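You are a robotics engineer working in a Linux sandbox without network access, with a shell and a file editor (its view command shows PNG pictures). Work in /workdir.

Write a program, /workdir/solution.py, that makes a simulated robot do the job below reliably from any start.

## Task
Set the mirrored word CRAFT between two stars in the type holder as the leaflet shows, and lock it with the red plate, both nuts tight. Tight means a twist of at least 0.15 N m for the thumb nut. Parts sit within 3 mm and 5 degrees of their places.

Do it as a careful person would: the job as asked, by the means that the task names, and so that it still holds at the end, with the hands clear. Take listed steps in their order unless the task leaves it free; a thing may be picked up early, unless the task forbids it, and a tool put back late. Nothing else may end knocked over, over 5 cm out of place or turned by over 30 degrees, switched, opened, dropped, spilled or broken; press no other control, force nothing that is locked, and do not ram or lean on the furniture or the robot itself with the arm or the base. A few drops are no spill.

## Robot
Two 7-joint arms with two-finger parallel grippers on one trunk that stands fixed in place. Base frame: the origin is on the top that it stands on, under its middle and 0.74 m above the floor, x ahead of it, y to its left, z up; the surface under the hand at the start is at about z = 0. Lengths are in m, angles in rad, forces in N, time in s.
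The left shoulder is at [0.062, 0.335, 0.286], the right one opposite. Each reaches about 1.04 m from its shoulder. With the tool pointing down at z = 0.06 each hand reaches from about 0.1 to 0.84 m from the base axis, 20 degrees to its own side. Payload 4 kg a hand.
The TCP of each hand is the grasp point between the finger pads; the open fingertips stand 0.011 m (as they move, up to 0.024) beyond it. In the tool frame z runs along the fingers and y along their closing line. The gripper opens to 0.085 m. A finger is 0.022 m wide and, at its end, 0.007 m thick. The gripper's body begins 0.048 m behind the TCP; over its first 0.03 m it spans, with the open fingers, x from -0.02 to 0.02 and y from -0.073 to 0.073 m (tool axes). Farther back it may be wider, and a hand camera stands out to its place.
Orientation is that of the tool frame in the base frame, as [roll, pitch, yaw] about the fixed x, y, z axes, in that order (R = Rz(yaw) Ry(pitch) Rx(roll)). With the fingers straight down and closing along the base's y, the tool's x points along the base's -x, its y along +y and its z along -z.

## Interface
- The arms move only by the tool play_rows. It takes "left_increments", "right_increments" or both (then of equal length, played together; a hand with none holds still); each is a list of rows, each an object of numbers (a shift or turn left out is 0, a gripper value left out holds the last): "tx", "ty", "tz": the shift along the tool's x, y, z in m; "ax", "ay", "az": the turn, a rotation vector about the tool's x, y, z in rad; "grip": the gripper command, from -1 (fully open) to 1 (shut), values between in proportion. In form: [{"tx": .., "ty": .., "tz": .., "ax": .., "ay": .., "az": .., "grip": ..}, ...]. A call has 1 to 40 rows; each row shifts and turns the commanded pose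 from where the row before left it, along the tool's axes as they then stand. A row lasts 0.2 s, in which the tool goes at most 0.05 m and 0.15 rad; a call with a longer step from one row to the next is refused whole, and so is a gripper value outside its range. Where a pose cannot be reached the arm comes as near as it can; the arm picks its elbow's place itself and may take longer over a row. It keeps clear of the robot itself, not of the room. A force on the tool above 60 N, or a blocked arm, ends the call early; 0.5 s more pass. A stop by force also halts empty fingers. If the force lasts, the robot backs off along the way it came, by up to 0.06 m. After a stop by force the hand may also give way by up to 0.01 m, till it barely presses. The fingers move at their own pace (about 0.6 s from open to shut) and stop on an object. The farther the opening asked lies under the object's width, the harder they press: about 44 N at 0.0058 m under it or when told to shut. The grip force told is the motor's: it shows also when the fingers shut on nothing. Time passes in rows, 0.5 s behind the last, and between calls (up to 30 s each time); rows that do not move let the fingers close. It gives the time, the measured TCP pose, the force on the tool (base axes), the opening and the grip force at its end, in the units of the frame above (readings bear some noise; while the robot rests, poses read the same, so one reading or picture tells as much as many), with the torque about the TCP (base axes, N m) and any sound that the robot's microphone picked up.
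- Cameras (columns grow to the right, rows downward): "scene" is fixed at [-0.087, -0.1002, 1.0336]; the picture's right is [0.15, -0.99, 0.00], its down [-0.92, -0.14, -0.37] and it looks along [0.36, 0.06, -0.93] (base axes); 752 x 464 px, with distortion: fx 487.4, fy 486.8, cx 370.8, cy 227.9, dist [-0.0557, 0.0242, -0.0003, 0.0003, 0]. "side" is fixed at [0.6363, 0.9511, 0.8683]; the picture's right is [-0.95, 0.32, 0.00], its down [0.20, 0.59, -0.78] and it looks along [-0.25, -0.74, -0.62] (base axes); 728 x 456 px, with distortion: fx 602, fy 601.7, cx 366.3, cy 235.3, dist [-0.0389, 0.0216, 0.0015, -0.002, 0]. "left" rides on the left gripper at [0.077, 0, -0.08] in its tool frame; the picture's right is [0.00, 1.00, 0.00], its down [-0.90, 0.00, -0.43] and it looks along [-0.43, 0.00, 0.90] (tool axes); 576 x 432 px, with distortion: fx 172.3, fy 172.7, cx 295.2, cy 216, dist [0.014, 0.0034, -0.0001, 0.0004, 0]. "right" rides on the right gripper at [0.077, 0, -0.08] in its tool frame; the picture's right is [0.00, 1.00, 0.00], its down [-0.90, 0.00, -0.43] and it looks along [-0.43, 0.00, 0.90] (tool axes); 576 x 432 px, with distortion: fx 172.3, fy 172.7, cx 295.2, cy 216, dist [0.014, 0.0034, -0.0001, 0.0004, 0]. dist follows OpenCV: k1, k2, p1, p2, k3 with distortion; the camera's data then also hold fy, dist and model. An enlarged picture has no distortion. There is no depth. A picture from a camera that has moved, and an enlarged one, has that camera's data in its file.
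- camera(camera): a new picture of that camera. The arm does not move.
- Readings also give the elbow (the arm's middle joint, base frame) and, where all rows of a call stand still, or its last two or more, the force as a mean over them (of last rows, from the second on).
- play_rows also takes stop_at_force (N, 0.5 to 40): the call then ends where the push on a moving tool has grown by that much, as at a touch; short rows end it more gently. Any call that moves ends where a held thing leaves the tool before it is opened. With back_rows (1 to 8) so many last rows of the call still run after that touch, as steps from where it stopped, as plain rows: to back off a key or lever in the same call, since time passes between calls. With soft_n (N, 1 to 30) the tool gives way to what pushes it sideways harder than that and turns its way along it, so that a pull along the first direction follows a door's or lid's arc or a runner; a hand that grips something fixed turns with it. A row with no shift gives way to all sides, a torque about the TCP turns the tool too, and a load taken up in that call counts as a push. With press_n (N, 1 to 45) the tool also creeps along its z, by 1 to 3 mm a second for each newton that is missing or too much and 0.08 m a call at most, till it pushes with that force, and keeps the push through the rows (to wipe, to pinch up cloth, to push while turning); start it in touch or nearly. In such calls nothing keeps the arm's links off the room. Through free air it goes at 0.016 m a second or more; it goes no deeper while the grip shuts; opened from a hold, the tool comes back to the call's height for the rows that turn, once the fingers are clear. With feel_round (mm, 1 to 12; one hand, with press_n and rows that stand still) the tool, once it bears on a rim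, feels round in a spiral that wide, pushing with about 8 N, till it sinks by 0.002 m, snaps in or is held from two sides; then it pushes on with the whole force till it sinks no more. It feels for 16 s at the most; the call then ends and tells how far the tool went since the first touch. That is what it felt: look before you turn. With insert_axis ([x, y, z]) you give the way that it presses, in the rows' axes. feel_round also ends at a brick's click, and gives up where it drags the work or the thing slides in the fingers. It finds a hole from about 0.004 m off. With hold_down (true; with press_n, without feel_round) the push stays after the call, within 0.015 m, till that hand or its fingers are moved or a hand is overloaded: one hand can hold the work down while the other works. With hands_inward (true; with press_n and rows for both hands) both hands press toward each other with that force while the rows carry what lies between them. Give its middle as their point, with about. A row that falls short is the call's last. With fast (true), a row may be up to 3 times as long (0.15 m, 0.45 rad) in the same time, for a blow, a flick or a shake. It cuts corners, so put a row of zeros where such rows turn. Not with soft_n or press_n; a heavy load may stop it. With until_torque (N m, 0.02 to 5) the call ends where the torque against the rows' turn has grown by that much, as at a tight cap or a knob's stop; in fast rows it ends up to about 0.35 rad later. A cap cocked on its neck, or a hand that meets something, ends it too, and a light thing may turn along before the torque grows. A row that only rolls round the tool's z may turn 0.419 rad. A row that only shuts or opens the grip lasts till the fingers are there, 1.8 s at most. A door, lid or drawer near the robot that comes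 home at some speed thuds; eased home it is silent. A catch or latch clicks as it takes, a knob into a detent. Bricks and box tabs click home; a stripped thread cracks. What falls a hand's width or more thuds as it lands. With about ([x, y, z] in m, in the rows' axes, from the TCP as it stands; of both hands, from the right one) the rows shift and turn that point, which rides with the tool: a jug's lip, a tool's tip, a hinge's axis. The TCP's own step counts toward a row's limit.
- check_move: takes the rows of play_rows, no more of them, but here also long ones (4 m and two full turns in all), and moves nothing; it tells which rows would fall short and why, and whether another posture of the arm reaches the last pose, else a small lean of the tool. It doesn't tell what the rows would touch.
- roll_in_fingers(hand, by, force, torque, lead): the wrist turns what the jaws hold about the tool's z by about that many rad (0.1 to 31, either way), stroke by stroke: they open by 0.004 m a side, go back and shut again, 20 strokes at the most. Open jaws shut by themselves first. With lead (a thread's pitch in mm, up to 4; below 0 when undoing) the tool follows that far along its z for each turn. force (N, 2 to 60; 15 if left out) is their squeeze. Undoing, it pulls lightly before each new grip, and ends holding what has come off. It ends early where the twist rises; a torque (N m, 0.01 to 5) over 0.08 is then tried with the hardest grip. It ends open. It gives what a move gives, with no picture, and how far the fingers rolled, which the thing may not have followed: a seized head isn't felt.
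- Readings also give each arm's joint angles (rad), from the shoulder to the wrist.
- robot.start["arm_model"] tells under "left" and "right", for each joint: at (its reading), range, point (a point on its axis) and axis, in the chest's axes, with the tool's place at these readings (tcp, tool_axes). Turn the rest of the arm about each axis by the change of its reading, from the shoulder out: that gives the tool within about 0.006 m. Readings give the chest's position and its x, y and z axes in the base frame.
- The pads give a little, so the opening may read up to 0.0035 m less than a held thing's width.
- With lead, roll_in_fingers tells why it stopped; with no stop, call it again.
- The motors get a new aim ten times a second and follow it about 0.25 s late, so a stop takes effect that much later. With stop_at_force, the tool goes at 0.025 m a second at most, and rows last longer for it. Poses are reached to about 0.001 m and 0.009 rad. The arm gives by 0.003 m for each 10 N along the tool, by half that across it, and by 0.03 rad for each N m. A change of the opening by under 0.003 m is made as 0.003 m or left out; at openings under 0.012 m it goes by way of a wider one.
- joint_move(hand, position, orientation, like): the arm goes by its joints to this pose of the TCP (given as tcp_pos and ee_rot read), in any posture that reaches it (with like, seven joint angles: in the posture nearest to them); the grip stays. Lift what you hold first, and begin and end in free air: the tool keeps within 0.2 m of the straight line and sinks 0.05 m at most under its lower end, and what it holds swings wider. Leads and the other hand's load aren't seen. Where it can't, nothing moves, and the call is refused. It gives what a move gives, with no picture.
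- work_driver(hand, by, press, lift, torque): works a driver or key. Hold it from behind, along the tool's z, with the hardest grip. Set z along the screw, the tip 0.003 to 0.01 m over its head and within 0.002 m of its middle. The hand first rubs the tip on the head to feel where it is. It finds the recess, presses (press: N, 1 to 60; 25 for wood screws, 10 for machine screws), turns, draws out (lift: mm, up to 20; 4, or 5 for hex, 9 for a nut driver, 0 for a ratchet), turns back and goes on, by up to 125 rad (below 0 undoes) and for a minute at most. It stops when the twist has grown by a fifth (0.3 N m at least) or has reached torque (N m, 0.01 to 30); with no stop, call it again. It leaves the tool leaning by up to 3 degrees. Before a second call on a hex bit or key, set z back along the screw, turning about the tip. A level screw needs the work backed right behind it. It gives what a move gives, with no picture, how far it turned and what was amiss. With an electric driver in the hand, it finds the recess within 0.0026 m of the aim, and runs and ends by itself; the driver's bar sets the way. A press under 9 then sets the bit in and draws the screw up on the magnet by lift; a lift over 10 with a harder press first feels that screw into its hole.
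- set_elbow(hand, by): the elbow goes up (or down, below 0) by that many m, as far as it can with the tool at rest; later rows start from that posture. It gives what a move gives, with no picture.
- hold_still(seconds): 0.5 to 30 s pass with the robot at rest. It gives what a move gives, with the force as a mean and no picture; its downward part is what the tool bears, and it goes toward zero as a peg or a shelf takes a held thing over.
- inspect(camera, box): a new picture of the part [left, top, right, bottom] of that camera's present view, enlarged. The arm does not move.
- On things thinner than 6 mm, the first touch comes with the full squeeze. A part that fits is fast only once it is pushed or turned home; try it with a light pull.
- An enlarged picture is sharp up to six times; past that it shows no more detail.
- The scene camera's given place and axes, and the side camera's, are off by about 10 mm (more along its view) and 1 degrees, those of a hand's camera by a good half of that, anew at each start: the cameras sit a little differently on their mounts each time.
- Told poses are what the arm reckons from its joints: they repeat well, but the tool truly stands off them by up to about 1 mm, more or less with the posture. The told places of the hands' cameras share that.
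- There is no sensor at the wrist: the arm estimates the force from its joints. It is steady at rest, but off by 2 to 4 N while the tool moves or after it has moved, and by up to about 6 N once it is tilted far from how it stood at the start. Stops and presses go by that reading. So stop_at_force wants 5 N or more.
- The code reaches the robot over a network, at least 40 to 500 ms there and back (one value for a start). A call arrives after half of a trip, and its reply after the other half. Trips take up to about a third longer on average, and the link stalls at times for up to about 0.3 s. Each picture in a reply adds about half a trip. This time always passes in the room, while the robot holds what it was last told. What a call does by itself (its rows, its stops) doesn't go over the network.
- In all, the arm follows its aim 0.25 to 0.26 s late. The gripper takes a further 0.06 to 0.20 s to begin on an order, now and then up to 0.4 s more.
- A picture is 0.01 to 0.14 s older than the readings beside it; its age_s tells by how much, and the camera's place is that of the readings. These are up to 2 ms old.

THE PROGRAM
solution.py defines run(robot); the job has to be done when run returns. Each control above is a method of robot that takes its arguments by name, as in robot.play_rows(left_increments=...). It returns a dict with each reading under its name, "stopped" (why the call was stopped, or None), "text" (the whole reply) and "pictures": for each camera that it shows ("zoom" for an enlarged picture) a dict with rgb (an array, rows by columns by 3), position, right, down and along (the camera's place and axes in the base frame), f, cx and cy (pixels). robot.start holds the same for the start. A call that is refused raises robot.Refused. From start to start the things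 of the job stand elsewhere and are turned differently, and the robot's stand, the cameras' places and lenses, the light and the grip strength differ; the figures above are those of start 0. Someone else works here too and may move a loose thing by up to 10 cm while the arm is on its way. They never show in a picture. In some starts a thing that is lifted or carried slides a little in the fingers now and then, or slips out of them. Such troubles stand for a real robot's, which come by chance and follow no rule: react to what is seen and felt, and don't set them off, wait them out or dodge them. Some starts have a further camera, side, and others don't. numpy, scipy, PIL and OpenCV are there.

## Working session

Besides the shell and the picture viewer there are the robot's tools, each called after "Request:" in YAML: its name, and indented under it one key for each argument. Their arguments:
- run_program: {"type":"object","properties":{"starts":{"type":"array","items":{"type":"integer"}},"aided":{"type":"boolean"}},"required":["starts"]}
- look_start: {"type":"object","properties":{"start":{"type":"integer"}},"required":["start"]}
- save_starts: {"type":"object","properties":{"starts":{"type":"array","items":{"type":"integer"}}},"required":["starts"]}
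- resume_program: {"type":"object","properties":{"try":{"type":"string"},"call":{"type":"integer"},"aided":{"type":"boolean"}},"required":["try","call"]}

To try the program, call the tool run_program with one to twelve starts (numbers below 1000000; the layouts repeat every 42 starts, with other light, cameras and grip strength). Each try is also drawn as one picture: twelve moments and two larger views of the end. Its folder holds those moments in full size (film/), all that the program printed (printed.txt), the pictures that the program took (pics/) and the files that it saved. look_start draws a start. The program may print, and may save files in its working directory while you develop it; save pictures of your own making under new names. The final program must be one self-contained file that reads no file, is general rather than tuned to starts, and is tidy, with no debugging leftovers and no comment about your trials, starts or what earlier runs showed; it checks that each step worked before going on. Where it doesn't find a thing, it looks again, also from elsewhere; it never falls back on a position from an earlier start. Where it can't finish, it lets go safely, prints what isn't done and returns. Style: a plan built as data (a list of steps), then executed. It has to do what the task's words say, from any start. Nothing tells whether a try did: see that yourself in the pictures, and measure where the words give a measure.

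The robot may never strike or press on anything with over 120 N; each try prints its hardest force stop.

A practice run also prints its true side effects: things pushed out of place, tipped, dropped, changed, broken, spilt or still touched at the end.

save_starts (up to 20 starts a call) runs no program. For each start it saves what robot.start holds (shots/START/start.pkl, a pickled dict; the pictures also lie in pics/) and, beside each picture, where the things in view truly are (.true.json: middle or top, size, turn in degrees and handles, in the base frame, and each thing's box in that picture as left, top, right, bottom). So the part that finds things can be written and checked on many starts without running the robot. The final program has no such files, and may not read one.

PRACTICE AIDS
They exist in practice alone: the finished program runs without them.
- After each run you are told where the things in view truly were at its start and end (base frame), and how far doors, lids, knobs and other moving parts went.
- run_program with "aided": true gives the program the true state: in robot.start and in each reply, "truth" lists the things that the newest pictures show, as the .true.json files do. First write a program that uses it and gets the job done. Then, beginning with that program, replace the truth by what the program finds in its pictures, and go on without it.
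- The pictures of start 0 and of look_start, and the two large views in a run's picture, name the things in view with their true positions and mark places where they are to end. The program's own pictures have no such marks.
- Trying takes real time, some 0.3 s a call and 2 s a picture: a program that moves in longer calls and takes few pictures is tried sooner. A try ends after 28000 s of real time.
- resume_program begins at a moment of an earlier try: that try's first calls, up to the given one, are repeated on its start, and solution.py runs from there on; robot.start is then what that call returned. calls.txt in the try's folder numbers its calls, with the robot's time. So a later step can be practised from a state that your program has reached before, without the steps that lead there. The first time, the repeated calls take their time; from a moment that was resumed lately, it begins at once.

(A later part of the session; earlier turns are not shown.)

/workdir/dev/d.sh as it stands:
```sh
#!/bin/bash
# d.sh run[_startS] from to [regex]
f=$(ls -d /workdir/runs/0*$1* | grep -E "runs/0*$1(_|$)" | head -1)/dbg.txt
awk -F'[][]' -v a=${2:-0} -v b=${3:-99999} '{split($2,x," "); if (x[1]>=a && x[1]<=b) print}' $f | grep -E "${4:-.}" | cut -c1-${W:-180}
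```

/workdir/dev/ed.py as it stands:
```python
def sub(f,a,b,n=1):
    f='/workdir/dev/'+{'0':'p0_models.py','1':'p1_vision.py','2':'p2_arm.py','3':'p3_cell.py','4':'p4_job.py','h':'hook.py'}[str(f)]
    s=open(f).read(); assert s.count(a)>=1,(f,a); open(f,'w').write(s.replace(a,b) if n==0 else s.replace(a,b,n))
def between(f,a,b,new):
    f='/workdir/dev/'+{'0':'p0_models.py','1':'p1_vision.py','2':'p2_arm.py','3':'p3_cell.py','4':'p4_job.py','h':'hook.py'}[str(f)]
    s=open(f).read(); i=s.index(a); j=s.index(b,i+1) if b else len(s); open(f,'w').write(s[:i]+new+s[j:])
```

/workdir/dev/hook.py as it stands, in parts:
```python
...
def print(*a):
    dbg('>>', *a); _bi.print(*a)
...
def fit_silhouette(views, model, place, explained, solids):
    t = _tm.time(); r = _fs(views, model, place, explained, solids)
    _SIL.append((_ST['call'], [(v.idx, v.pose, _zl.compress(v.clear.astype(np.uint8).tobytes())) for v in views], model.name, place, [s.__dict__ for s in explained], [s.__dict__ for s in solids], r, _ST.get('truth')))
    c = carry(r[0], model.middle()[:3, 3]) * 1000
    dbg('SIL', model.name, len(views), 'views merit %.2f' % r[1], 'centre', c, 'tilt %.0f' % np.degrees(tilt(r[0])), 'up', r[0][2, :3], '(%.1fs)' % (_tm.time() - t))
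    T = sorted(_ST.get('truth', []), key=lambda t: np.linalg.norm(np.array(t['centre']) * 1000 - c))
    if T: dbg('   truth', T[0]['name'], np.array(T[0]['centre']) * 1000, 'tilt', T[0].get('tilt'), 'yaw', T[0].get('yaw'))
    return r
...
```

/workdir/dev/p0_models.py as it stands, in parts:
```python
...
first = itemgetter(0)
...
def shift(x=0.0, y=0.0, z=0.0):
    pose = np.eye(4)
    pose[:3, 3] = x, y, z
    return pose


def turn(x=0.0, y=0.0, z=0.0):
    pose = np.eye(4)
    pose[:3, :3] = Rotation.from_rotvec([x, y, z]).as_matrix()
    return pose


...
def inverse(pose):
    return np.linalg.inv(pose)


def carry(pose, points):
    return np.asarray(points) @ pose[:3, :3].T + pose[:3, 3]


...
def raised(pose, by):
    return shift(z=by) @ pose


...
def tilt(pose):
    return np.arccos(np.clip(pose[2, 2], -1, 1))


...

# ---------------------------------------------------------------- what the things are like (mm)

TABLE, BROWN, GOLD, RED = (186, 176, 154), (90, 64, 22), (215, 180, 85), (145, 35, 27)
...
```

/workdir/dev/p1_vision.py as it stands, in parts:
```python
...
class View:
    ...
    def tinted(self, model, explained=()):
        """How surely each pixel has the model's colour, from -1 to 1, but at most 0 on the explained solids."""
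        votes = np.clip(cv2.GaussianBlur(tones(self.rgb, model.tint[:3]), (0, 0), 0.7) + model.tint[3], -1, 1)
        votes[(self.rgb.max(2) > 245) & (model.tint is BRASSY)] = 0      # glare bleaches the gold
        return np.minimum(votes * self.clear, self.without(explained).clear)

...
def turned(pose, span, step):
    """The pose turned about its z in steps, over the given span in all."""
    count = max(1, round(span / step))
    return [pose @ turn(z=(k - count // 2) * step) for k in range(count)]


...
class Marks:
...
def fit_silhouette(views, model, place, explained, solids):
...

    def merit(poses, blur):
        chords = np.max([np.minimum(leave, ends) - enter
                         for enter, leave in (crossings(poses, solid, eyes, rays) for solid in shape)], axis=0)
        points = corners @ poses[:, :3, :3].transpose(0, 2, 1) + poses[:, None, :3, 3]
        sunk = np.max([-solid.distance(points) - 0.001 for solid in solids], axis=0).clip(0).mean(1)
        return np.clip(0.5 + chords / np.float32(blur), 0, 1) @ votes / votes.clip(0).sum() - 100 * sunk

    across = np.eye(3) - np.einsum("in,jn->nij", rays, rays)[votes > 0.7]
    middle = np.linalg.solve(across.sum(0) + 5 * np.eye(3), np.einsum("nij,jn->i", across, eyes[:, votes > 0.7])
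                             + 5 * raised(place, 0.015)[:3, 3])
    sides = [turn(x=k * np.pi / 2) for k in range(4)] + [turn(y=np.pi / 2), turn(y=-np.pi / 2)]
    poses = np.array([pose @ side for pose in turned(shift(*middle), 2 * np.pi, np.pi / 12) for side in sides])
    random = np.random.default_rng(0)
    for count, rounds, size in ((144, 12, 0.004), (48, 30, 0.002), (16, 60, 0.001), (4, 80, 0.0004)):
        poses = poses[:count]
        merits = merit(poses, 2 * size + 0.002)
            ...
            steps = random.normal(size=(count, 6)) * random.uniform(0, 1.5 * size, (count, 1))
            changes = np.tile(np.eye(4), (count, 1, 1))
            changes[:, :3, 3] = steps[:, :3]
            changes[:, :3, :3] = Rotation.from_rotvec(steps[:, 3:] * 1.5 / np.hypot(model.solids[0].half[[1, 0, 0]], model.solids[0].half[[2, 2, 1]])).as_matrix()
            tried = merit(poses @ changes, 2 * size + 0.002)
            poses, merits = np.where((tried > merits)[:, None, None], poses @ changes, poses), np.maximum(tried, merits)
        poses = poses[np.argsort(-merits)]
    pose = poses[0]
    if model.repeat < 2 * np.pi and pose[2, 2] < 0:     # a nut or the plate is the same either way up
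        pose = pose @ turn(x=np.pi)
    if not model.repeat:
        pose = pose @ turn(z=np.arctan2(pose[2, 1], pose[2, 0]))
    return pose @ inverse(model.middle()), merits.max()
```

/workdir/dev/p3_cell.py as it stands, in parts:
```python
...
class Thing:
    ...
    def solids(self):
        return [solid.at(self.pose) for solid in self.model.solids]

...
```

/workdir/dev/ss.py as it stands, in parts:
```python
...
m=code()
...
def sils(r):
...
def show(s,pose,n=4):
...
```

```bash
cd /workdir/dev; cat hook.py xd.py ss.py t5.py t6.py rec.py tr.py
```

```text
# ---- development hooks (not part of the final program)
import pickle as _pk, time as _tm, traceback as _tb, builtins as _bi
np.set_printoptions(precision=2, suppress=True, linewidth=200)
_LOG, _TXT = [], []
_ST = dict(t=0.0, pic=0, call=0)
def dbg(*a):
    _TXT.append('[%3d %3d %5.1f] ' % (_ST['call'], _ST['pic'], _ST['t']) + ' '.join(str(x) for x in a))
def print(*a):
    dbg('>>', *a); _bi.print(*a)
def _p(p): return '(%.1f %.1f %.1f|%.1f)' % (*(p[:3, 3] * 1000), np.degrees(heading(p)))
def _s(a, b): return '[%.2f %.2f %.2f|%.1f %.1f %.1f]' % tuple(step_between(a, b) * 1000)
class _Rec:
    def __init__(s, r): s.r = r; s.start = r.start; s.Refused = r.Refused
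    def __getattr__(s, n):
        def f(**k):
            try: rep = getattr(s.r, n)(**k)
            except s.r.Refused as e:
                _LOG.append((n, k, e.args)); dbg('REFUSED', n, e); raise
            _ST['call'] += 1; _ST['t'] = rep.get('time', _ST['t']); _ST['pic'] += bool(rep.get('pictures'))
            if rep.get('truth'): _ST['truth'] = rep['truth'] if isinstance(rep['truth'], list) else rep['truth'].get('things')
            c = dict(rep); c['pictures'] = {a: {x: y for x, y in b.items() if x != 'rgb'} for a, b in (rep.get('pictures') or {}).items()}
            _LOG.append((n, k, c))
            if n == 'check_move':
                if 'every row' not in rep['text']: dbg('check', rep['text'][:300].replace('\n', ' '))
            elif rep.get('stopped'): dbg('STOP', rep['stopped'])
            for line in rep['text'].splitlines():
                if 'sound' in line or 'heard' in line: dbg('SOUND', line)
            if n == 'roll_in_fingers': dbg('ROLL', {a: b for a, b in k.items()}, rep.get('fingers rolled'), rep.get('strokes'))
            return rep
        return f
def _wrap(o, n, after):
    f = getattr(o, n) if not isinstance(o, dict) else o[n]
    def g(*a, **k):
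        t = _tm.time(); r = f(*a, **k); m = after(r, *a, **k)
        if m: dbg(n, m, '(%.1fs)' % (_tm.time() - t) if _tm.time() - t > 3 else '')
        return r
    o.__setitem__(n, g) if isinstance(o, dict) else setattr(o, n, g)
_G = globals()
import zlib as _zl
_FITS = []
_vi = View.__init__
def _vi2(s, *a): _vi(s, *a); s.idx = _ST['pic']
View.__init__ = _vi2
_fit0 = fit
def fit(views, edges, pose, spread, span=0.002):
    r = _fit0(views, edges, pose, spread, span)
    _FITS.append((_ST['call'], [(v.idx, v.pose, _zl.compress(v.clear.astype(np.uint8).tobytes())) for v in views], edges.astype(np.float32), pose, spread, span, r[0], r[1]))
    return r
_wrap(_G, 'search', lambda r, v, m, guess, *a, **k: None if _ST.get('quiet') else '%s %.2f %s' % (m.name, r[0], _p(r[1])))
_wrap(_G, 'fit', lambda r, v, e, p, *a, **k: None if _ST.get('quiet') else 'sup %.2f n %s %s d%s' % (r[1], [(len(m.found), len(m.sought)) for m in r[2]], _p(r[0]), _s(p, r[0])))
_wrap(_G, 'spots', lambda r, v, m, *a: '%s %d' % (m.name, len(r)))
_wrap(_G, 'choose', lambda r, *a: '%s %s %s final %s q %s goal %s' % (r[0].model.name, _p(r[0].pose), r[1].side, r[2].final, r[1].posture(r[0].pose @ r[2].pose), _p(r[3])))
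_wrap(_G, 'lower_onto', lambda r, c, a, s, m: 'left %.2f load in holder %s F %s' % (r * 1000, _s(c.one(HOLDER).pose @ s, a.load.pose), a.reading('wrist_force')))
_wrap(Cell, 'find_leaflet', lambda r, *a: '%.2f %s' % (r[0], _p(r[1])))
_rec0 = Cell.recognise
def _rec1(*a, **k):
    _ST['quiet'] = True
    n = len(_FITS)
    try: return _rec0(*a, **k)
    finally:
        _ST['quiet'] = False; dbg('  supports', sorted((round(float(f[-1]), 2) for f in _FITS[n:]), reverse=True))
Cell.recognise = _rec1
_wrap(Cell, 'recognise', lambda r, *a, **k: '%s %s' % (r.model.name, _p(r.pose)))
_wrap(Cell, 'calibrate', lambda r, c, a: '%s %s' % (a.side, _s(np.eye(4), a.correction)))
_wrap(Cell, 'measure_holder', lambda r, c, a: '%s %s seats %s' % (r, r and _p(c.one(HOLDER).pose), ' '.join(t.model.name + _p(t.seat) for t in c.seated())))
_wrap(Cell, 'measure_load', lambda r, c, a: 'hold %s w %.1f' % (_s(DOWN, a.hold), a.opening * 1000))
_wrap(Arm, 'travel', lambda r, a, g: '%s %s err %s j %s' % (a.side, _p(g @ DOWN), _s(g, a.pose), np.array(a.reading('joint angles'))))
_wrap(Arm, 'straight', lambda r, a, g, *x, **k: '%s %s err %s F %s' % (r, _p(g @ DOWN), _s(g, a.pose), a.reading('wrist_force')))
_wrap(Arm, 'grip', lambda r, a, w: '%.1f -> %.1f' % (w * 1000, a.opening * 1000))
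_wrap(Cell, 'scan', lambda r, c, a: 'KNOWN ' + ' '.join(t.model.name + _p(t.pose) for t in c.things))
_MODELS = {m.name: m for m in (*BLOCKS.values(), SPOT, HOLDER, PLATE, REST, NUT, LEAFLET)}
def _save(cell, k):
    things = [{**t.__dict__, 'model': t.model.name} for t in cell.things]
    arms = [{a: b for a, b in arm.__dict__.items() if a not in ('cell', 'column', 'load')} for arm in cell.arms]
    rest = {a: b for a, b in cell.__dict__.items() if a not in ('robot', 'arms', 'things', 'active', 'readings')}
    rest['lost'] = {a.name: b for a, b in cell.lost.items()}
    _pk.dump((things, arms, rest, cell.active and cell.active.side, cell.robot.start, {a: b for a, b in cell.readings.items() if a != 'pictures'}), open('state%d.pkl' % k, 'wb'))
    dbg('STEP', k, 'at call', _ST['call'])
def _load(cell, file):
    things, arms, rest, active, start, readings = _pk.load(open(file, 'rb'))
    cell.things = [Thing(**{**t, 'model': _MODELS[t['model']]}) for t in things]
    for arm, d in zip(cell.arms, arms): arm.__dict__.update(d)
    cell.__dict__.update(rest); cell.readings.update(readings); cell.lost = {_MODELS[a]: b for a, b in cell.lost.items()}
    cell.active = next((a for a in cell.arms if a.side == active), None)
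def _step(k, f):
    def g(cell, *a):
        if k not in _ST and not _ST.get('nosave'): _ST[k] = 1; _save(cell, k)
        return f(cell, *a)
    return g
PLAN = [replace(s, action=_step(k, s.action)) for k, s in enumerate(PLAN)]
_ci = Cell.__init__
def _ci2(cell, robot):
    _ci(cell, robot); _ST['cell'] = cell
    if _ST.get('resume'): _load(cell, _ST.pop('resume'))
Cell.__init__ = _ci2
_co = carry_out
def carry_out(cell, step):
    ok = _co(cell, step)
    if not ok and not any(a.load for a in cell.arms): _ST['sb'] = _ST.get('sb', 99) + 1; _save(cell, _ST['sb'])
    return ok
_SIL = []
_fs = fit_silhouette
def fit_silhouette(views, model, place, explained, solids):
    t = _tm.time(); r = _fs(views, model, place, explained, solids)
    _SIL.append((_ST['call'], [(v.idx, v.pose, _zl.compress(v.clear.astype(np.uint8).tobytes())) for v in views], model.name, place, [s.__dict__ for s in explained], [s.__dict__ for s in solids], r, _ST.get('truth')))
    c = carry(r[0], model.middle()[:3, 3]) * 1000
    dbg('SIL', model.name, len(views), 'views merit %.2f' % r[1], 'centre', c, 'tilt %.0f' % np.degrees(tilt(r[0])), 'up', r[0][2, :3], '(%.1fs)' % (_tm.time() - t))
    T = sorted(_ST.get('truth', []), key=lambda t: np.linalg.norm(np.array(t['centre']) * 1000 - c))
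    if T: dbg('   truth', T[0]['name'], np.array(T[0]['centre']) * 1000, 'tilt', T[0].get('tilt'), 'yaw', T[0].get('yaw'))
    return r
_wrap(_G, 'patches', lambda r, v, m, *a: '%s %s' % (m.name, ' '.join(_p(p) for p in r)))
_tk = take
def take(cell, arm, thing, grip):
    if thing.fallen or thing.model is PLATE: dbg('TAKE', thing.model.name, arm.side, 'w %.0f' % (grip.width * 1000), 'q', arm.posture(thing.pose @ grip.pose), 'cost %.1f strain %.1f residual %.0f' % (grip.cost, picking_strain(cell, arm, thing, thing.pose, grip), np.degrees(tilt(righted(grip)))))
    return _tk(cell, arm, thing, grip)
_run = run
def run(robot):
    t = _tm.time(); rec = _Rec(robot)
    if _ST.get('resume'): rec.start = _pk.load(open(_ST['resume'], 'rb'))[4]
    try: _run(rec)
    except Exception: print(_tb.format_exc())
    finally:
        _bi.print('real time %.0f, sim %.0f, calls %d, pictures %d' % (_tm.time() - t, _ST['t'], _ST['call'], _ST['pic']))
        open('dbg.txt', 'w').write('\n'.join(_TXT) + '\n'); _pk.dump((rec.start, _LOG), open('log.pkl', 'wb')); _pk.dump(_FITS, open('fits.pkl', 'wb')); _pk.dump(_SIL, open('sil.pkl', 'wb'))

# ---- development only: let loads go on purpose, to practise the recovery
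_DR = dict(n=0, done=Counter(), rng=None)
_DROPS = {'*': 1, 'T': 1, 'F': 1, 'A': 1, 'R': 1, 'C': 1, 'plate': 2, 'nut': 3}
_vh = view_holder
def view_holder(cell, arm, tool):
    if _DR['rng'] is None: _DR['rng'] = np.random.default_rng(int(abs(cell.robot.start['left_tcp_pos'][0]) * 1e4) + _ST.get('seed', 0))
    rng = _DR['rng']
    if arm.load and _DR['done'][arm.load.model.name] < _DROPS[arm.load.model.name]:
        _DR['done'][arm.load.model.name] += 1
        plate = arm.load.model is PLATE
        for _ in range(200):
            at = cell.one(HOLDER).pose @ shift(rng.uniform(-0.11, 0.11) * (0.3 if plate else 1), rng.normal() * 0.035, rng.uniform(0.075, 0.14))
            pose = tool_pose(*at[:3, 3], heading(tool @ DOWN) + rng.normal() * 0.3, rng.uniform(-0.5, 0.8) * (0.15 if plate else 1)) @ turn(x=rng.normal() * (0.08 if plate else 0.25))
            if arm.strain([pose], cell.obstacles(arm) + [(TABLE_TOP, 0.02)], arm.balls(arm.opening, arm.load, arm.hold)) < 1: break
        arm.travel(pose)
        lost, arm.load = arm.load, None
        arm.grip(arm.opening + 0.012); arm.grip(0)
        cell.lose(lost)
        dbg('DROP', lost.model.name, 'at', _s(cell.one(HOLDER).pose, lost.pose))
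        raise Setback('practice drop of ' + lost.model.name)
    return _vh(cell, arm, tool)
PLAN = [s for s in PLAN if 'tighten' not in s.title]
if _ST.get('resume'): _ST['seed'] = 1
# ss.py run k [refit]: draw the k-th silhouette fit
import sys,zlib,time; sys.path.insert(0,'/workdir/dev')
from rec import *
m=code()
MOD={x.name:x for x in (*m.BLOCKS.values(),m.NUT,m.PLATE)}
def sils(r):
    st,L=load(r); out=[]
    for c,vs,name,place,ex,so,res,truth in pickle.load(open(rundir(r)+'/sil.pkl','rb')):
        def views(vs=vs):
            o=[]
            for idx,vp,z in vs:
                v=m.View(rgb(L[idx-1])); v.pose=vp; v.clear=np.frombuffer(zlib.decompress(z),np.uint8).reshape(v.clear.shape).copy(); o.append(v)
            return o
        out.append(dict(call=c,views=views,model=MOD[name],place=place,ex=[m.Solid(**d) for d in ex],so=[m.Solid(**d) for d in so],res=res,truth=truth))
    return out
def show(s,pose,n=4):
    ims=[]; V=s['views']()
    for v in V[-n:]:
        im=np.ascontiguousarray(v.rgb[...,::-1]*(0.5+0.5*v.clear[...,None])).astype(np.uint8)
        for p in s['model'].shape():
            c=v.pixels(p.at(pose).corners()).clip(-999,1999)
            for i in range(8):
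                for b in (1,2,4):
                    if not i&b: cv2.line(im,tuple(int(x*16) for x in c[i]),tuple(int(x*16) for x in c[i|b]),(0,255,0),1,cv2.LINE_AA,4)
        ims.append(cv2.resize(im,(400,300),interpolation=cv2.INTER_AREA))
    while len(ims)<n: ims.append(0*ims[0])
    return np.hstack(ims)
if __name__=='__main__':
    S=sils(sys.argv[1]); cv2.imwrite('/workdir/v/a.png',np.vstack([show(S[int(k)],S[int(k)]['res'][0]) for k in sys.argv[2:]]))
import sys, time, pickle; sys.path.insert(0,'/workdir/dev')
from rec import *
import glob, json
m=code()
def things(s):
    T={}
    for f in glob.glob(f'/workdir/shots/{s}/**/*.true.json',recursive=True):
        d=json.load(open(f)); d=d if isinstance(d,list) else d.get('things',d)
        for t in d: T[(t['name'],tuple(t['centre']))]=t
    return list(T.values())
class R:
    def __init__(s,k): s.start=pickle.load(open(f'/workdir/shots/{k}/start.pkl','rb'))
def cell_for(s):
    c=m.Cell(R(s))
    for t in things(s):
        n=t['name']; p=m.shift(*t['centre'][:2])@m.turn(z=np.radians(t['yaw']))
        if n=='type holder': c.things.append(m.Thing(m.HOLDER,p@m.shift(-0.0605)))
        elif n=='keeper plate': c.things.append(m.Thing(m.PLATE,m.raised(p,0.012))); c.things.append(m.Thing(m.REST,p))
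        elif n=='thumb nut': c.things.append(m.Thing(m.NUT,m.shift(*t['centre'][:2])))
        elif n=='leaflet': c.things.append(m.Thing(m.LEAFLET,p@m.shift(0,-0.02)))
        elif 'type block' in n: c.things.append(m.Thing(m.BLOCKS['*' if 'star' in n else n.split()[1].upper()],p))
    return c
if __name__=='__main__':
  for s in map(int,sys.argv[1:]):
    c=cell_for(s); out=[]; t0=time.time()
    jobs=[(m.BLOCKS[g],[m.block_seat(i)]) for i,g in enumerate(m.WORD[::-1])]+[(m.PLATE,[m.shift(z=.02)@m.turn(z=y) for y in (0,np.pi)])]
    jobs+=[(m.NUT,[m.shift(e*.102,0,.0325)@m.turn(z=y) for y in np.arange(12)*np.pi/6]) for e in (-1,1)]
    for model,seats in jobs:
        if not c.loose(model) or not c.all(m.HOLDER): out.append(model.name+':unseen'); continue
        w=model.name+':'
        try:
            for _ in range(3):
                th,arm,grip,goal=m.choose(c,model,seats); c.active=arm
                st=m.picking_strain(c,arm,th,th.pose,grip); w+=arm.side[0]
                if grip.final:
                    st2=m.placing_strain(c,arm,th,grip,goal); w+='' if max(st,st2)<1 else '(%.1f,%.1f)'%(st,st2)
                    th.seat=goal; th.pose=c.one(m.HOLDER).pose@goal; break
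                w+='[%d]>'%np.degrees(arm.posture(th.pose@grip.pose)[4]); th.pose=goal
        except m.Setback as e: w+='FAIL'
        out.append(w)
    print(s,' '.join(out),'%.0fs'%(time.time()-t0),flush=True)
import sys; sys.path.insert(0,'/workdir/dev')
from t5 import *
def why(c,th,top=6):
    res=[]
    for arm in c.arms:
        for g in m.grips_for(th.model):
            tool=th.pose@g.pose; ob=c.obstacles(arm,[th],other_parked=True); solids,berths=zip(*ob)
            q=np.array([arm.posture(p) for p in (tool,m.raised(tool,m.HOVER))])
            lim,gap=arm.slack(q,solids,m.hand_balls(g.width+0.014))
            room=(gap/berths).min(0)
            res.append((min(lim.min()/0.06,room.min()-0.25),arm.side,np.round(q[0],2),g.width,'lim',lim.min(0).argmin(),round(lim.min(),3),'solid',room.argmin(),np.round(gap[:,room.argmin()],3)))
    for r in sorted(res,key=lambda r:-r[0])[:top]: print(*r)
c=cell_for(3); c.things=[t for t in c.things if t.model.name not in 'TFA']; why(c,c.one(m.BLOCKS['R']),10)
c=cell_for(20); c.things=[t for t in c.things if t.model.name not in 'TFARC*']; why(c,min(c.all(m.NUT),key=lambda t:t.pose[0,3]),10)
import pickle, glob, cv2, json, numpy as np, os, sys
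np.set_printoptions(precision=2, suppress=True, linewidth=200)
def code(parts=('p0_models','p1_vision','p2_arm','p3_cell','p4_job')):
    import types
    m=types.ModuleType('sol'); sys.modules['sol']=m
    exec(compile('\n'.join(open(f'/workdir/dev/{p}.py').read() for p in parts),'sol','exec'),m.__dict__)
    return m
def rundir(r):
    a,_,b=str(r).partition('_start')
    return glob.glob(f'/workdir/runs/{int(a):03d}_start{b or "*"}')[0]
def load(r):
    d=rundir(r)
    st,log=pickle.load(open(d+'/log.pkl','rb'))
    files=sorted((f for f in glob.glob(d+'/pics/*.png') if not os.path.basename(f).startswith('000_')),key=lambda f:int(os.path.basename(f).split('_')[0]))
    out=[]; rd=dict(st); k=0
    for n,kw,rep in log:
        if not isinstance(rep,dict): continue
        if n not in('camera','inspect','check_move'): rd=dict(rd); rd.update(rep)
        for name,p in rep['pictures'].items():
            p=dict(p); p['file']=files[k]; k+=1
            out.append(dict(method=n,cam=kw['camera'],kw=kw,pic=p,readings=rd,truth=rep.get('truth')))
    return st,out
def rgb(e):
    p=e['pic']
    if 'rgb' not in p: p['rgb']=cv2.imread(p['file'])[...,::-1]
    return p
def view(m,e,corr=np.eye(4)):
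    v=m.View(rgb(e),corr)
    return v.without(s.at(v.told@m.inverse(m.CAMERA)) for s in m.gripper_solids(e['readings'][e['cam']+'_grip_width']))
def P(m,p): return '(%.1f %.1f %.1f|%.1f)' % (*(p[:3, 3] * 1000), np.degrees(m.heading(p)))
def draw(m,v,edges,pose,marks=None,k=2):
    im=cv2.resize(np.ascontiguousarray(v.rgb[...,::-1]*(0.5+0.5*v.clear[...,None])).astype(np.uint8),None,fx=k,fy=k,interpolation=cv2.INTER_CUBIC)
    f=lambda p:tuple(int(x) for x in np.round(((p+0.5)*k-0.5)*16))
    a=v.pixels(m.carry(pose,edges[:,:3]-edges[:,3:6])); b=v.pixels(m.carry(pose,edges[:,:3]+edges[:,3:6]))
    facing=((v.pose[:3,3]-m.carry(pose,edges[:,:3]))*(edges[:,6:9]@pose[:3,:3].T)).sum(1)*edges[:,12]>=0
    for p,q in zip(a[facing],b[facing]): cv2.line(im,f(np.clip(p,-999,2999)),f(np.clip(q,-999,2999)),(0,255,0),1,cv2.LINE_AA,4)
    if marks is not None:
        for p in marks.pixels: cv2.circle(im,f(p),24,(0,0,255),-1,cv2.LINE_AA,4)
    return im
def fits(m,r,call,last=None):
    import zlib
    st,L=load(r); out=[]
    for c,vs,edges,pose,spread,span,res,sup in pickle.load(open(rundir(r)+'/fits.pkl','rb')):
        if call<=c<=(last or call):
            views=[]
            for idx,vp,z in vs:
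                v=m.View(rgb(L[idx-1])); v.pose=vp; v.clear=np.frombuffer(zlib.decompress(z),np.uint8).reshape(v.clear.shape).copy(); views.append(v)
            out.append(dict(call=c,views=views,edges=edges.astype(float),pose=pose,spread=spread,span=span,res=res,sup=sup))
    return out
# tr.py run: changes of the true places in an aided run
import sys; sys.path.insert(0,'/workdir/dev')
from rec import *
st,log=pickle.load(open(rundir(sys.argv[1])+'/log.pkl','rb'))
last={}; c=0
for n,k,rep in log:
    if not isinstance(rep,dict): continue
    c+=1
    T=rep.get('truth'); T=T if isinstance(T,list) or T is None else T.get('things')
    for t in T or []:
        if t['name'] in('star type block','thumb nut'): continue
        s=(np.array(t['centre'])*1000,t['yaw'],t['tilt']); o=last.get(t['name'])
        if o and (np.abs(s[0]-o[0]).max()>1.5 or abs((s[1]-o[1]+180)%360-180)>3): print(o[3],'->',c,t['name'],o[0],o[1],o[2],'->',*s)
        last[t['name']]=(*s,c)
```

```bash
cd /workdir/dev; ls ../runs | tail -20; grep -E "SIL|truth|DROP|>>|TAKE" ../runs/031*/dbg.txt | cut -c1-200; W=260 ./d.sh 31 170 184; python3 tr.py 31
```

```text
024_start8
024_start9
025_start3
026_start4
027_start3
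028_start4
029_start101
029_start102
029_start103
029_start105
029_start106
029_start107
029_start108
029_start9
029_start96
029_start97
029_start98
029_start99
030_start0
031_start0
[ 24   8 136.8] SIL * 7 views merit 0.87 centre [348.27 -48.37  28.33] tilt 92 up [ 1.    0.   -0.03] (1.0s)
[ 24   8 136.8]    truth star type block [349. -49.  28.] tilt 90 yaw -48.0
[ 27   9 141.7] >> Done: find the parts
[ 32   9 156.1] TAKE * left w 22 q [ 0.55 -1.24  0.05 -0.99 -0.56 -0.  ] cost 2.4 strain 0.5 residual 4
[ 44   9 181.8] >> Done: stand up what has fallen
[ 56  10 202.9] DROP * at [104.97 31.62 72.10|-123.2 -345.5 37.5]
[ 56  10 202.9] >> Setback in 'set block 1, *': practice drop of *
[ 77  17 223.5] SIL * 6 views merit 0.88 centre [ 164.67 -167.4    13.71] tilt 177 up [ 0.05  0.03 -1.  ] (0.9s)
[ 77  17 223.5]    truth thumb nut [ 150. -177.    6.] tilt 0 yaw -32.0
[ 80  18 227.1] >> Done: find the parts
[ 83  18 234.2] TAKE * left w 16 q [ 0.47 -1.01  0.04  1.53 -0.56 -0.05] cost 7.8 strain 0.0 residual 94
[ 94  18 257.5] >> Done: stand up what has fallen
[120  26 290.9] SIL * 7 views merit 0.75 centre [419.5  137.63  14.69] tilt 5 up [0.04 0.07 1.  ] (0.8s)
[120  26 290.9]    truth star type block [421. 138.  13.] tilt 102 yaw -179.0
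[124  28 297.6] >> Done: find the parts
[127  28 302.1] TAKE * left w 16 q [ 0.42 -0.47  0.03  2.11  0.    0.04] cost 0.4 strain 0.0 residual 0
[138  28 326.2] >> Done: stand up what has fallen
[142  29 330.9] >> Setback in 'set block 1, *': the * is no longer where it was
[166  37 355.2] SIL * 7 views merit 0.81 centre [419.44 119.16  13.47] tilt 103 up [ 0.    0.97 -0.23] (0.8s)
[166  37 355.2]    truth star type block [420. 120.  13.] tilt 102 yaw -45.0
[169  38 361.0] >> Done: find the parts
[172  38 370.7] TAKE * left w 16 q [ 0.41 -0.94  0.03 -1.4  -0.56  0.  ] cost 2.0 strain 0.0 residual 15
[183  38 393.3] >> Done: stand up what has fallen
[216  47 434.6] >> Done: set block 1, *
[228  48 454.8] DROP T at [-7.52 21.13 74.23|-103.7 35.5 132.8]
[228  48 454.8] >> Setback in 'set block 2, T': practice drop of T
[252  56 484.3] SIL T 7 views merit 0.88 centre [332.46 -67.67  25.88] tilt 117 up [-0.89  0.02 -0.45] (1.0s)
[252  56 484.3]    truth letter t type block [332. -67.  26.] tilt 117 yaw 99.0
[255  57 490.3] >> Done: find the parts
[255  57 490.3] >> Setback in 'stand up what has fallen': the fingers cannot get at what has fallen
[279  65 526.2] SIL T 7 views merit 0.87 centre [332.08 -67.54  25.85] tilt 116 up [ 0.9  -0.01 -0.43] (1.0s)
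[279  65 526.2]    truth letter t type block [332. -67.  26.] tilt 117 yaw 99.0
[282  66 532.2] >> Done: find the parts
[282  66 532.2] >> Setback in 'stand up what has fallen': the fingers cannot get at what has fallen
[306  74 568.2] SIL T 7 views merit 0.88 centre [332.48 -67.19  25.86] tilt 119 up [-0.87  0.02 -0.49] (0.9s)
[306  74 568.2]    truth letter t type block [332. -67.  26.] tilt 117 yaw 99.0
[309  75 574.1] >> Done: find the parts
[309  75 574.1] >> Setback in 'stand up what has fallen': the fingers cannot get at what has fallen
[333  83 610.5] SIL T 7 views merit 0.87 centre [332.28 -67.47  25.74] tilt 117 up [ 0.89 -0.03 -0.45] (0.9s)
[333  83 610.5]    truth letter t type block [332. -67.  26.] tilt 117 yaw 99.0
[336  84 616.3] >> Done: find the parts
[336  84 616.3] >> Setback in 'stand up what has fallen': the fingers cannot get at what has fallen
[360  92 652.1] SIL T 7 views merit 0.87 centre [332.44 -67.3   26.15] tilt 120 up [-0.86  0.05 -0.51] (1.0s)
[360  92 652.1]    truth letter t type block [332. -67.  26.] tilt 117 yaw 99.0
[363  93 658.0] >> Done: find the parts
[363  93 658.0] >> Setback in 'stand up what has fallen': the fingers cannot get at what has fallen
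[387 101 694.8] SIL T 7 views merit 0.86 centre [332.1  -67.62  25.78] tilt 118 up [-0.88  0.04 -0.47] (1.0s)
[387 101 694.8]    truth letter t type block [332. -67.  26.] tilt 117 yaw 99.0
[390 102 700.7] >> Done: find the parts
[390 102 700.7] >> Setback in 'stand up what has fallen': the fingers cannot get at what has fallen
[414 110 737.6] SIL T 7 views merit 0.88 centre [332.52 -67.7   26.26] tilt 118 up [-0.88  0.06 -0.46] (1.0s)
[414 110 737.6]    truth letter t type block [332. -67.  26.] tilt 117 yaw 99.0
[417 111 743.6] >> Done: find the parts
[417 111 743.6] >> Setback in 'stand up what has fallen': the fingers cannot get at what has fallen
[441 119 778.3] SIL T 7 views merit 0.87 centre [332.31 -66.96  26.  ] tilt 121 up [-0.86  0.01 -0.51] (1.0s)
[441 119 778.3]    truth letter t type block [332. -67.  26.] tilt 117 yaw 99.0
[444 120 784.2] >> Done: find the parts
[444 120 784.2] >> Setback in 'stand up what has fallen': the fingers cannot get at what has fallen
[468 128 820.9] SIL T 7 views merit 0.88 centre [332.44 -67.43  25.9 ] tilt 117 up [-0.89  0.04 -0.46] (0.9s)
[468 128 820.9]    truth letter t type block [332. -67.  26.] tilt 117 yaw 99.0
[471 129 826.8] >> Done: find the parts
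[471 129 826.8] >> Setback in 'stand up what has fallen': the fingers cannot get at what has fallen
[495 137 863.1] SIL T 7 views merit 0.86 centre [332.28 -67.08  26.14] tilt 121 up [-0.85 -0.   -0.52] (0.9s)
[495 137 863.1]    truth letter t type block [332. -67.  26.] tilt 117 yaw 99.0
[498 138 869.0] >> Done: find the parts
[500 138 874.4] >> Done: take the hands away
[500 138 874.4] >> Not done: stand up what has fallen; set block 2, T; set block 3, F; set block 4, A; set block 5, R; set block 6, C; set block 7, *; lay the plate on; put a nut on the stud at the fr
[170  38 363.7] grip 28.0 -> 28.4 
[172  38 370.7] travel left (395.1 94.3 83.8|-134.1) err [1.26 0.04 0.83|-4.4 -3.5 4.8] j [ 0.9   0.68 -0.17  1.94  0.86  0.91  0.63] (4.4s)
[172  38 370.7] TAKE * left w 16 q [ 0.41 -0.94  0.03 -1.4  -0.56  0.  ] cost 2.0 strain 0.0 residual 15
[173  38 372.0] straight False (406.4 105.9 57.8|-134.1) err [0.68 1.00 0.49|-3.4 -0.5 3.1] F [-0.1, -0.3, -1.1] 
[174  38 372.9] straight False (406.4 105.9 57.8|-134.1) err [-0.53 -0.15 -0.41|-1.3 -0.5 3.1] F [0.1, -0.5, -1.5] 
[175  38 375.2] straight False (416.9 116.7 33.8|-134.1) err [-0.19 0.18 0.80|-1.3 -0.5 3.1] F [0.2, -0.6, -1.1] 
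[176  38 376.5] grip 0.0 -> 16.0 
[177  38 377.6] straight False (417.1 116.9 47.5|-134.2) err [0.46 -0.09 -0.43|3.9 6.0 -0.3] F [0.9, -3.0, -3.4] 
[178  38 379.4] straight False (395.2 94.7 83.5|-134.2) err [0.90 -0.46 -0.35|-0.1 -1.0 1.4] F [-0.1, -1.5, -4.0] 
[180  38 388.3] travel left (346.2 42.1 35.0|46.5) err [2.13 0.38 -1.06|-2.3 2.1 -2.7] j [ 1.82  1.35  0.7   1.57  0.3   1.16 -2.36] (11.5s)
[181  38 390.1] STOP stopped in row 5 (left hand): the force on the tool changed by as much as was asked; the commanded pose now lies on the row's line, as far along as the tool got
[181  38 390.1] straight True (392.9 91.3 20.4|46.5) err [-4.94 -0.73 -58.62|2.0 4.1 -2.4] F [0.2, 0.1, 0.0] 
[182  38 391.6] grip 28.0 -> 28.4 
[183  38 393.3] straight False (306.4 1.0 56.6|46.6) err [-1.43 1.15 -0.15|-1.7 -0.7 -0.8] F [-0.3, -2.4, -4.2] 
[183  38 393.3] >> Done: stand up what has fallen
[183  38 393.3] choose * (570.0 -270.0 0.0|179.9) right final True q [ 0.51  0.12  0.04 -0.12  0.   -0.  ] goal (-57.0 0.0 12.0|-0.0) 
179 -> 180 letter a type block [336.  32.  14.] 11.0 0 -> [331.  34.  14.] 15.0 0
223 -> 224 letter t type block [279.  48.  14.] -157.0 0 -> [278.  47.  64.] -157.0 0
225 -> 226 letter t type block [278.  47.  64.] -157.0 0 -> [ 309. -100.   88.] -165.0 6
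226 -> 227 letter t type block [ 309. -100.   88.] -165.0 6 -> [332. -67.  26.] 99.0 117
```

```bash
cd /workdir/dev; cat > e7.py <<'EOF'
from ed import *
between(1,'    across = np.eye(3) - np.einsum("in,jn->nij"','    if model.repeat < 2 * np.pi and pose[2, 2] < 0:','''    def anneal(poses, rounds, size):
        """The poses, each improved by random steps of about that size, the best first."""
        merits = merit(poses, 2 * size + 0.002)
        for _ in range(rounds):
            steps = random.normal(size=(len(poses), 6)) * random.uniform(0, 1.5 * size, (len(poses), 1))
            changes = np.tile(np.eye(4), (len(poses), 1, 1))
            changes[:, :3, 3], changes[:, :3, :3] = steps[:, :3], Rotation.from_rotvec(steps[:, 3:] / levers).as_matrix()
            tried = merit(poses @ changes, 2 * size + 0.002)
            poses, merits = np.where((tried > merits)[:, None, None], poses @ changes, poses), np.maximum(tried, merits)
        return poses[np.argsort(-merits)]

    random, half = np.random.default_rng(SEED), model.solids[0].half
    levers = np.sqrt(half @ half - half ** 2) / 1.5
    across = np.eye(3) - np.einsum("in,jn->nij", rays, rays)[votes > 0.7]
    middle = np.linalg.solve(across.sum(0) + 5 * np.eye(3), np.einsum("nij,jn->i", across, eyes[:, votes > 0.7])
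                             + 5 * raised(place, 0.015)[:3, 3])
    poses = np.array([pose @ side for pose in turned(shift(*middle), np.pi / 2, np.pi / 12) for side in CUBE_TURNS])
    poses = anneal(anneal(poses, 16, 0.004)[:48], 40, 0.002)
    for _ in range(2):      # a box looks much alike however it is turned over, so each way is tried
        poses = anneal(np.vstack([poses[:8], poses[0] @ CUBE_TURNS]), 60, 0.0012)
    pose = anneal(poses[:6], 80, 0.0004)[0]
    score = merit(pose[None], 0.003)[0]
''')
sub(1,'return pose @ inverse(model.middle()), merits.max()','return pose @ inverse(model.middle()), score')
sub(0,'''# ---------------------------------------------------------------- what the things are like (mm)
''','''CUBE_TURNS = np.array([turn(*vector) for vector in Rotation.create_group("O").as_rotvec()])
SEED = 0


# ---------------------------------------------------------------- what the things are like (mm)
''')
EOF
python3 e7.py; cat > t12.py <<'EOF'
from ss import *
for r in sys.argv[1:]:
  for k,s in enumerate(sils(r)[:7]):
    V=s['views'](); out=[]; t=time.time()
    for seed in range(5):
        m.SEED=seed
        p,q=m.fit_silhouette(V,s['model'],s['place'],s['ex'],s['so'])
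        out.append('%.3f/%3.0f'%(q,np.degrees(m.tilt(p))))
    c=m.carry(p,s['model'].middle()[:3,3])*1000
    T=sorted(s['truth'] or [],key=lambda t:np.linalg.norm(np.array(t['centre'])*1000-c))
    print(r,k,s['model'].name,' '.join(out),'true',T and T[0]['tilt'],'%.1fs'%((time.time()-t)/5),flush=True)
EOF
python3 t12.py 31 30
```

```text
31 0 * 0.875/ 93 0.875/ 92 0.875/ 93 0.875/ 94 0.875/ 93 true 90 1.6s
31 1 * 0.881/176 0.881/176 0.882/177 0.878/176 0.879/176 true 0 1.4s
31 2 * 0.756/ 97 0.756/ 98 0.756/100 0.755/ 99 0.755/ 98 true 102 1.3s
31 3 * 0.808/105 0.809/103 0.809/105 0.807/102 0.808/106 true 102 1.3s
31 4 T 0.878/117 0.879/117 0.880/117 0.879/117 0.880/117 true 117 1.5s
31 5 T 0.870/116 0.871/117 0.871/116 0.871/116 0.869/115 true 117 1.6s
31 6 T 0.877/119 0.876/119 0.876/119 0.876/119 0.876/118 true 117 1.6s
```

```bash
cd /workdir/dev; cat > t13.py <<'EOF'
from ss import *
S=sils(sys.argv[1]); ims=[]
for k in sys.argv[2:]:
    s=S[int(k)]; V=s['views'](); p,q=m.fit_silhouette(V,s['model'],s['place'],s['ex'],s['so']); ims.append(show(s,p))
    ims.append(np.hstack([cv2.resize(cv2.cvtColor(((v.tinted(s['model'],s['ex'])+1)*127).astype(np.uint8),cv2.COLOR_GRAY2BGR),(400,300),interpolation=cv2.INTER_AREA) for v in V[-4:]]))
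cv2.imwrite('/workdir/v/a.png',np.vstack(ims))
EOF
python3 t13.py 31 2 4
```

```text
(no output)
```

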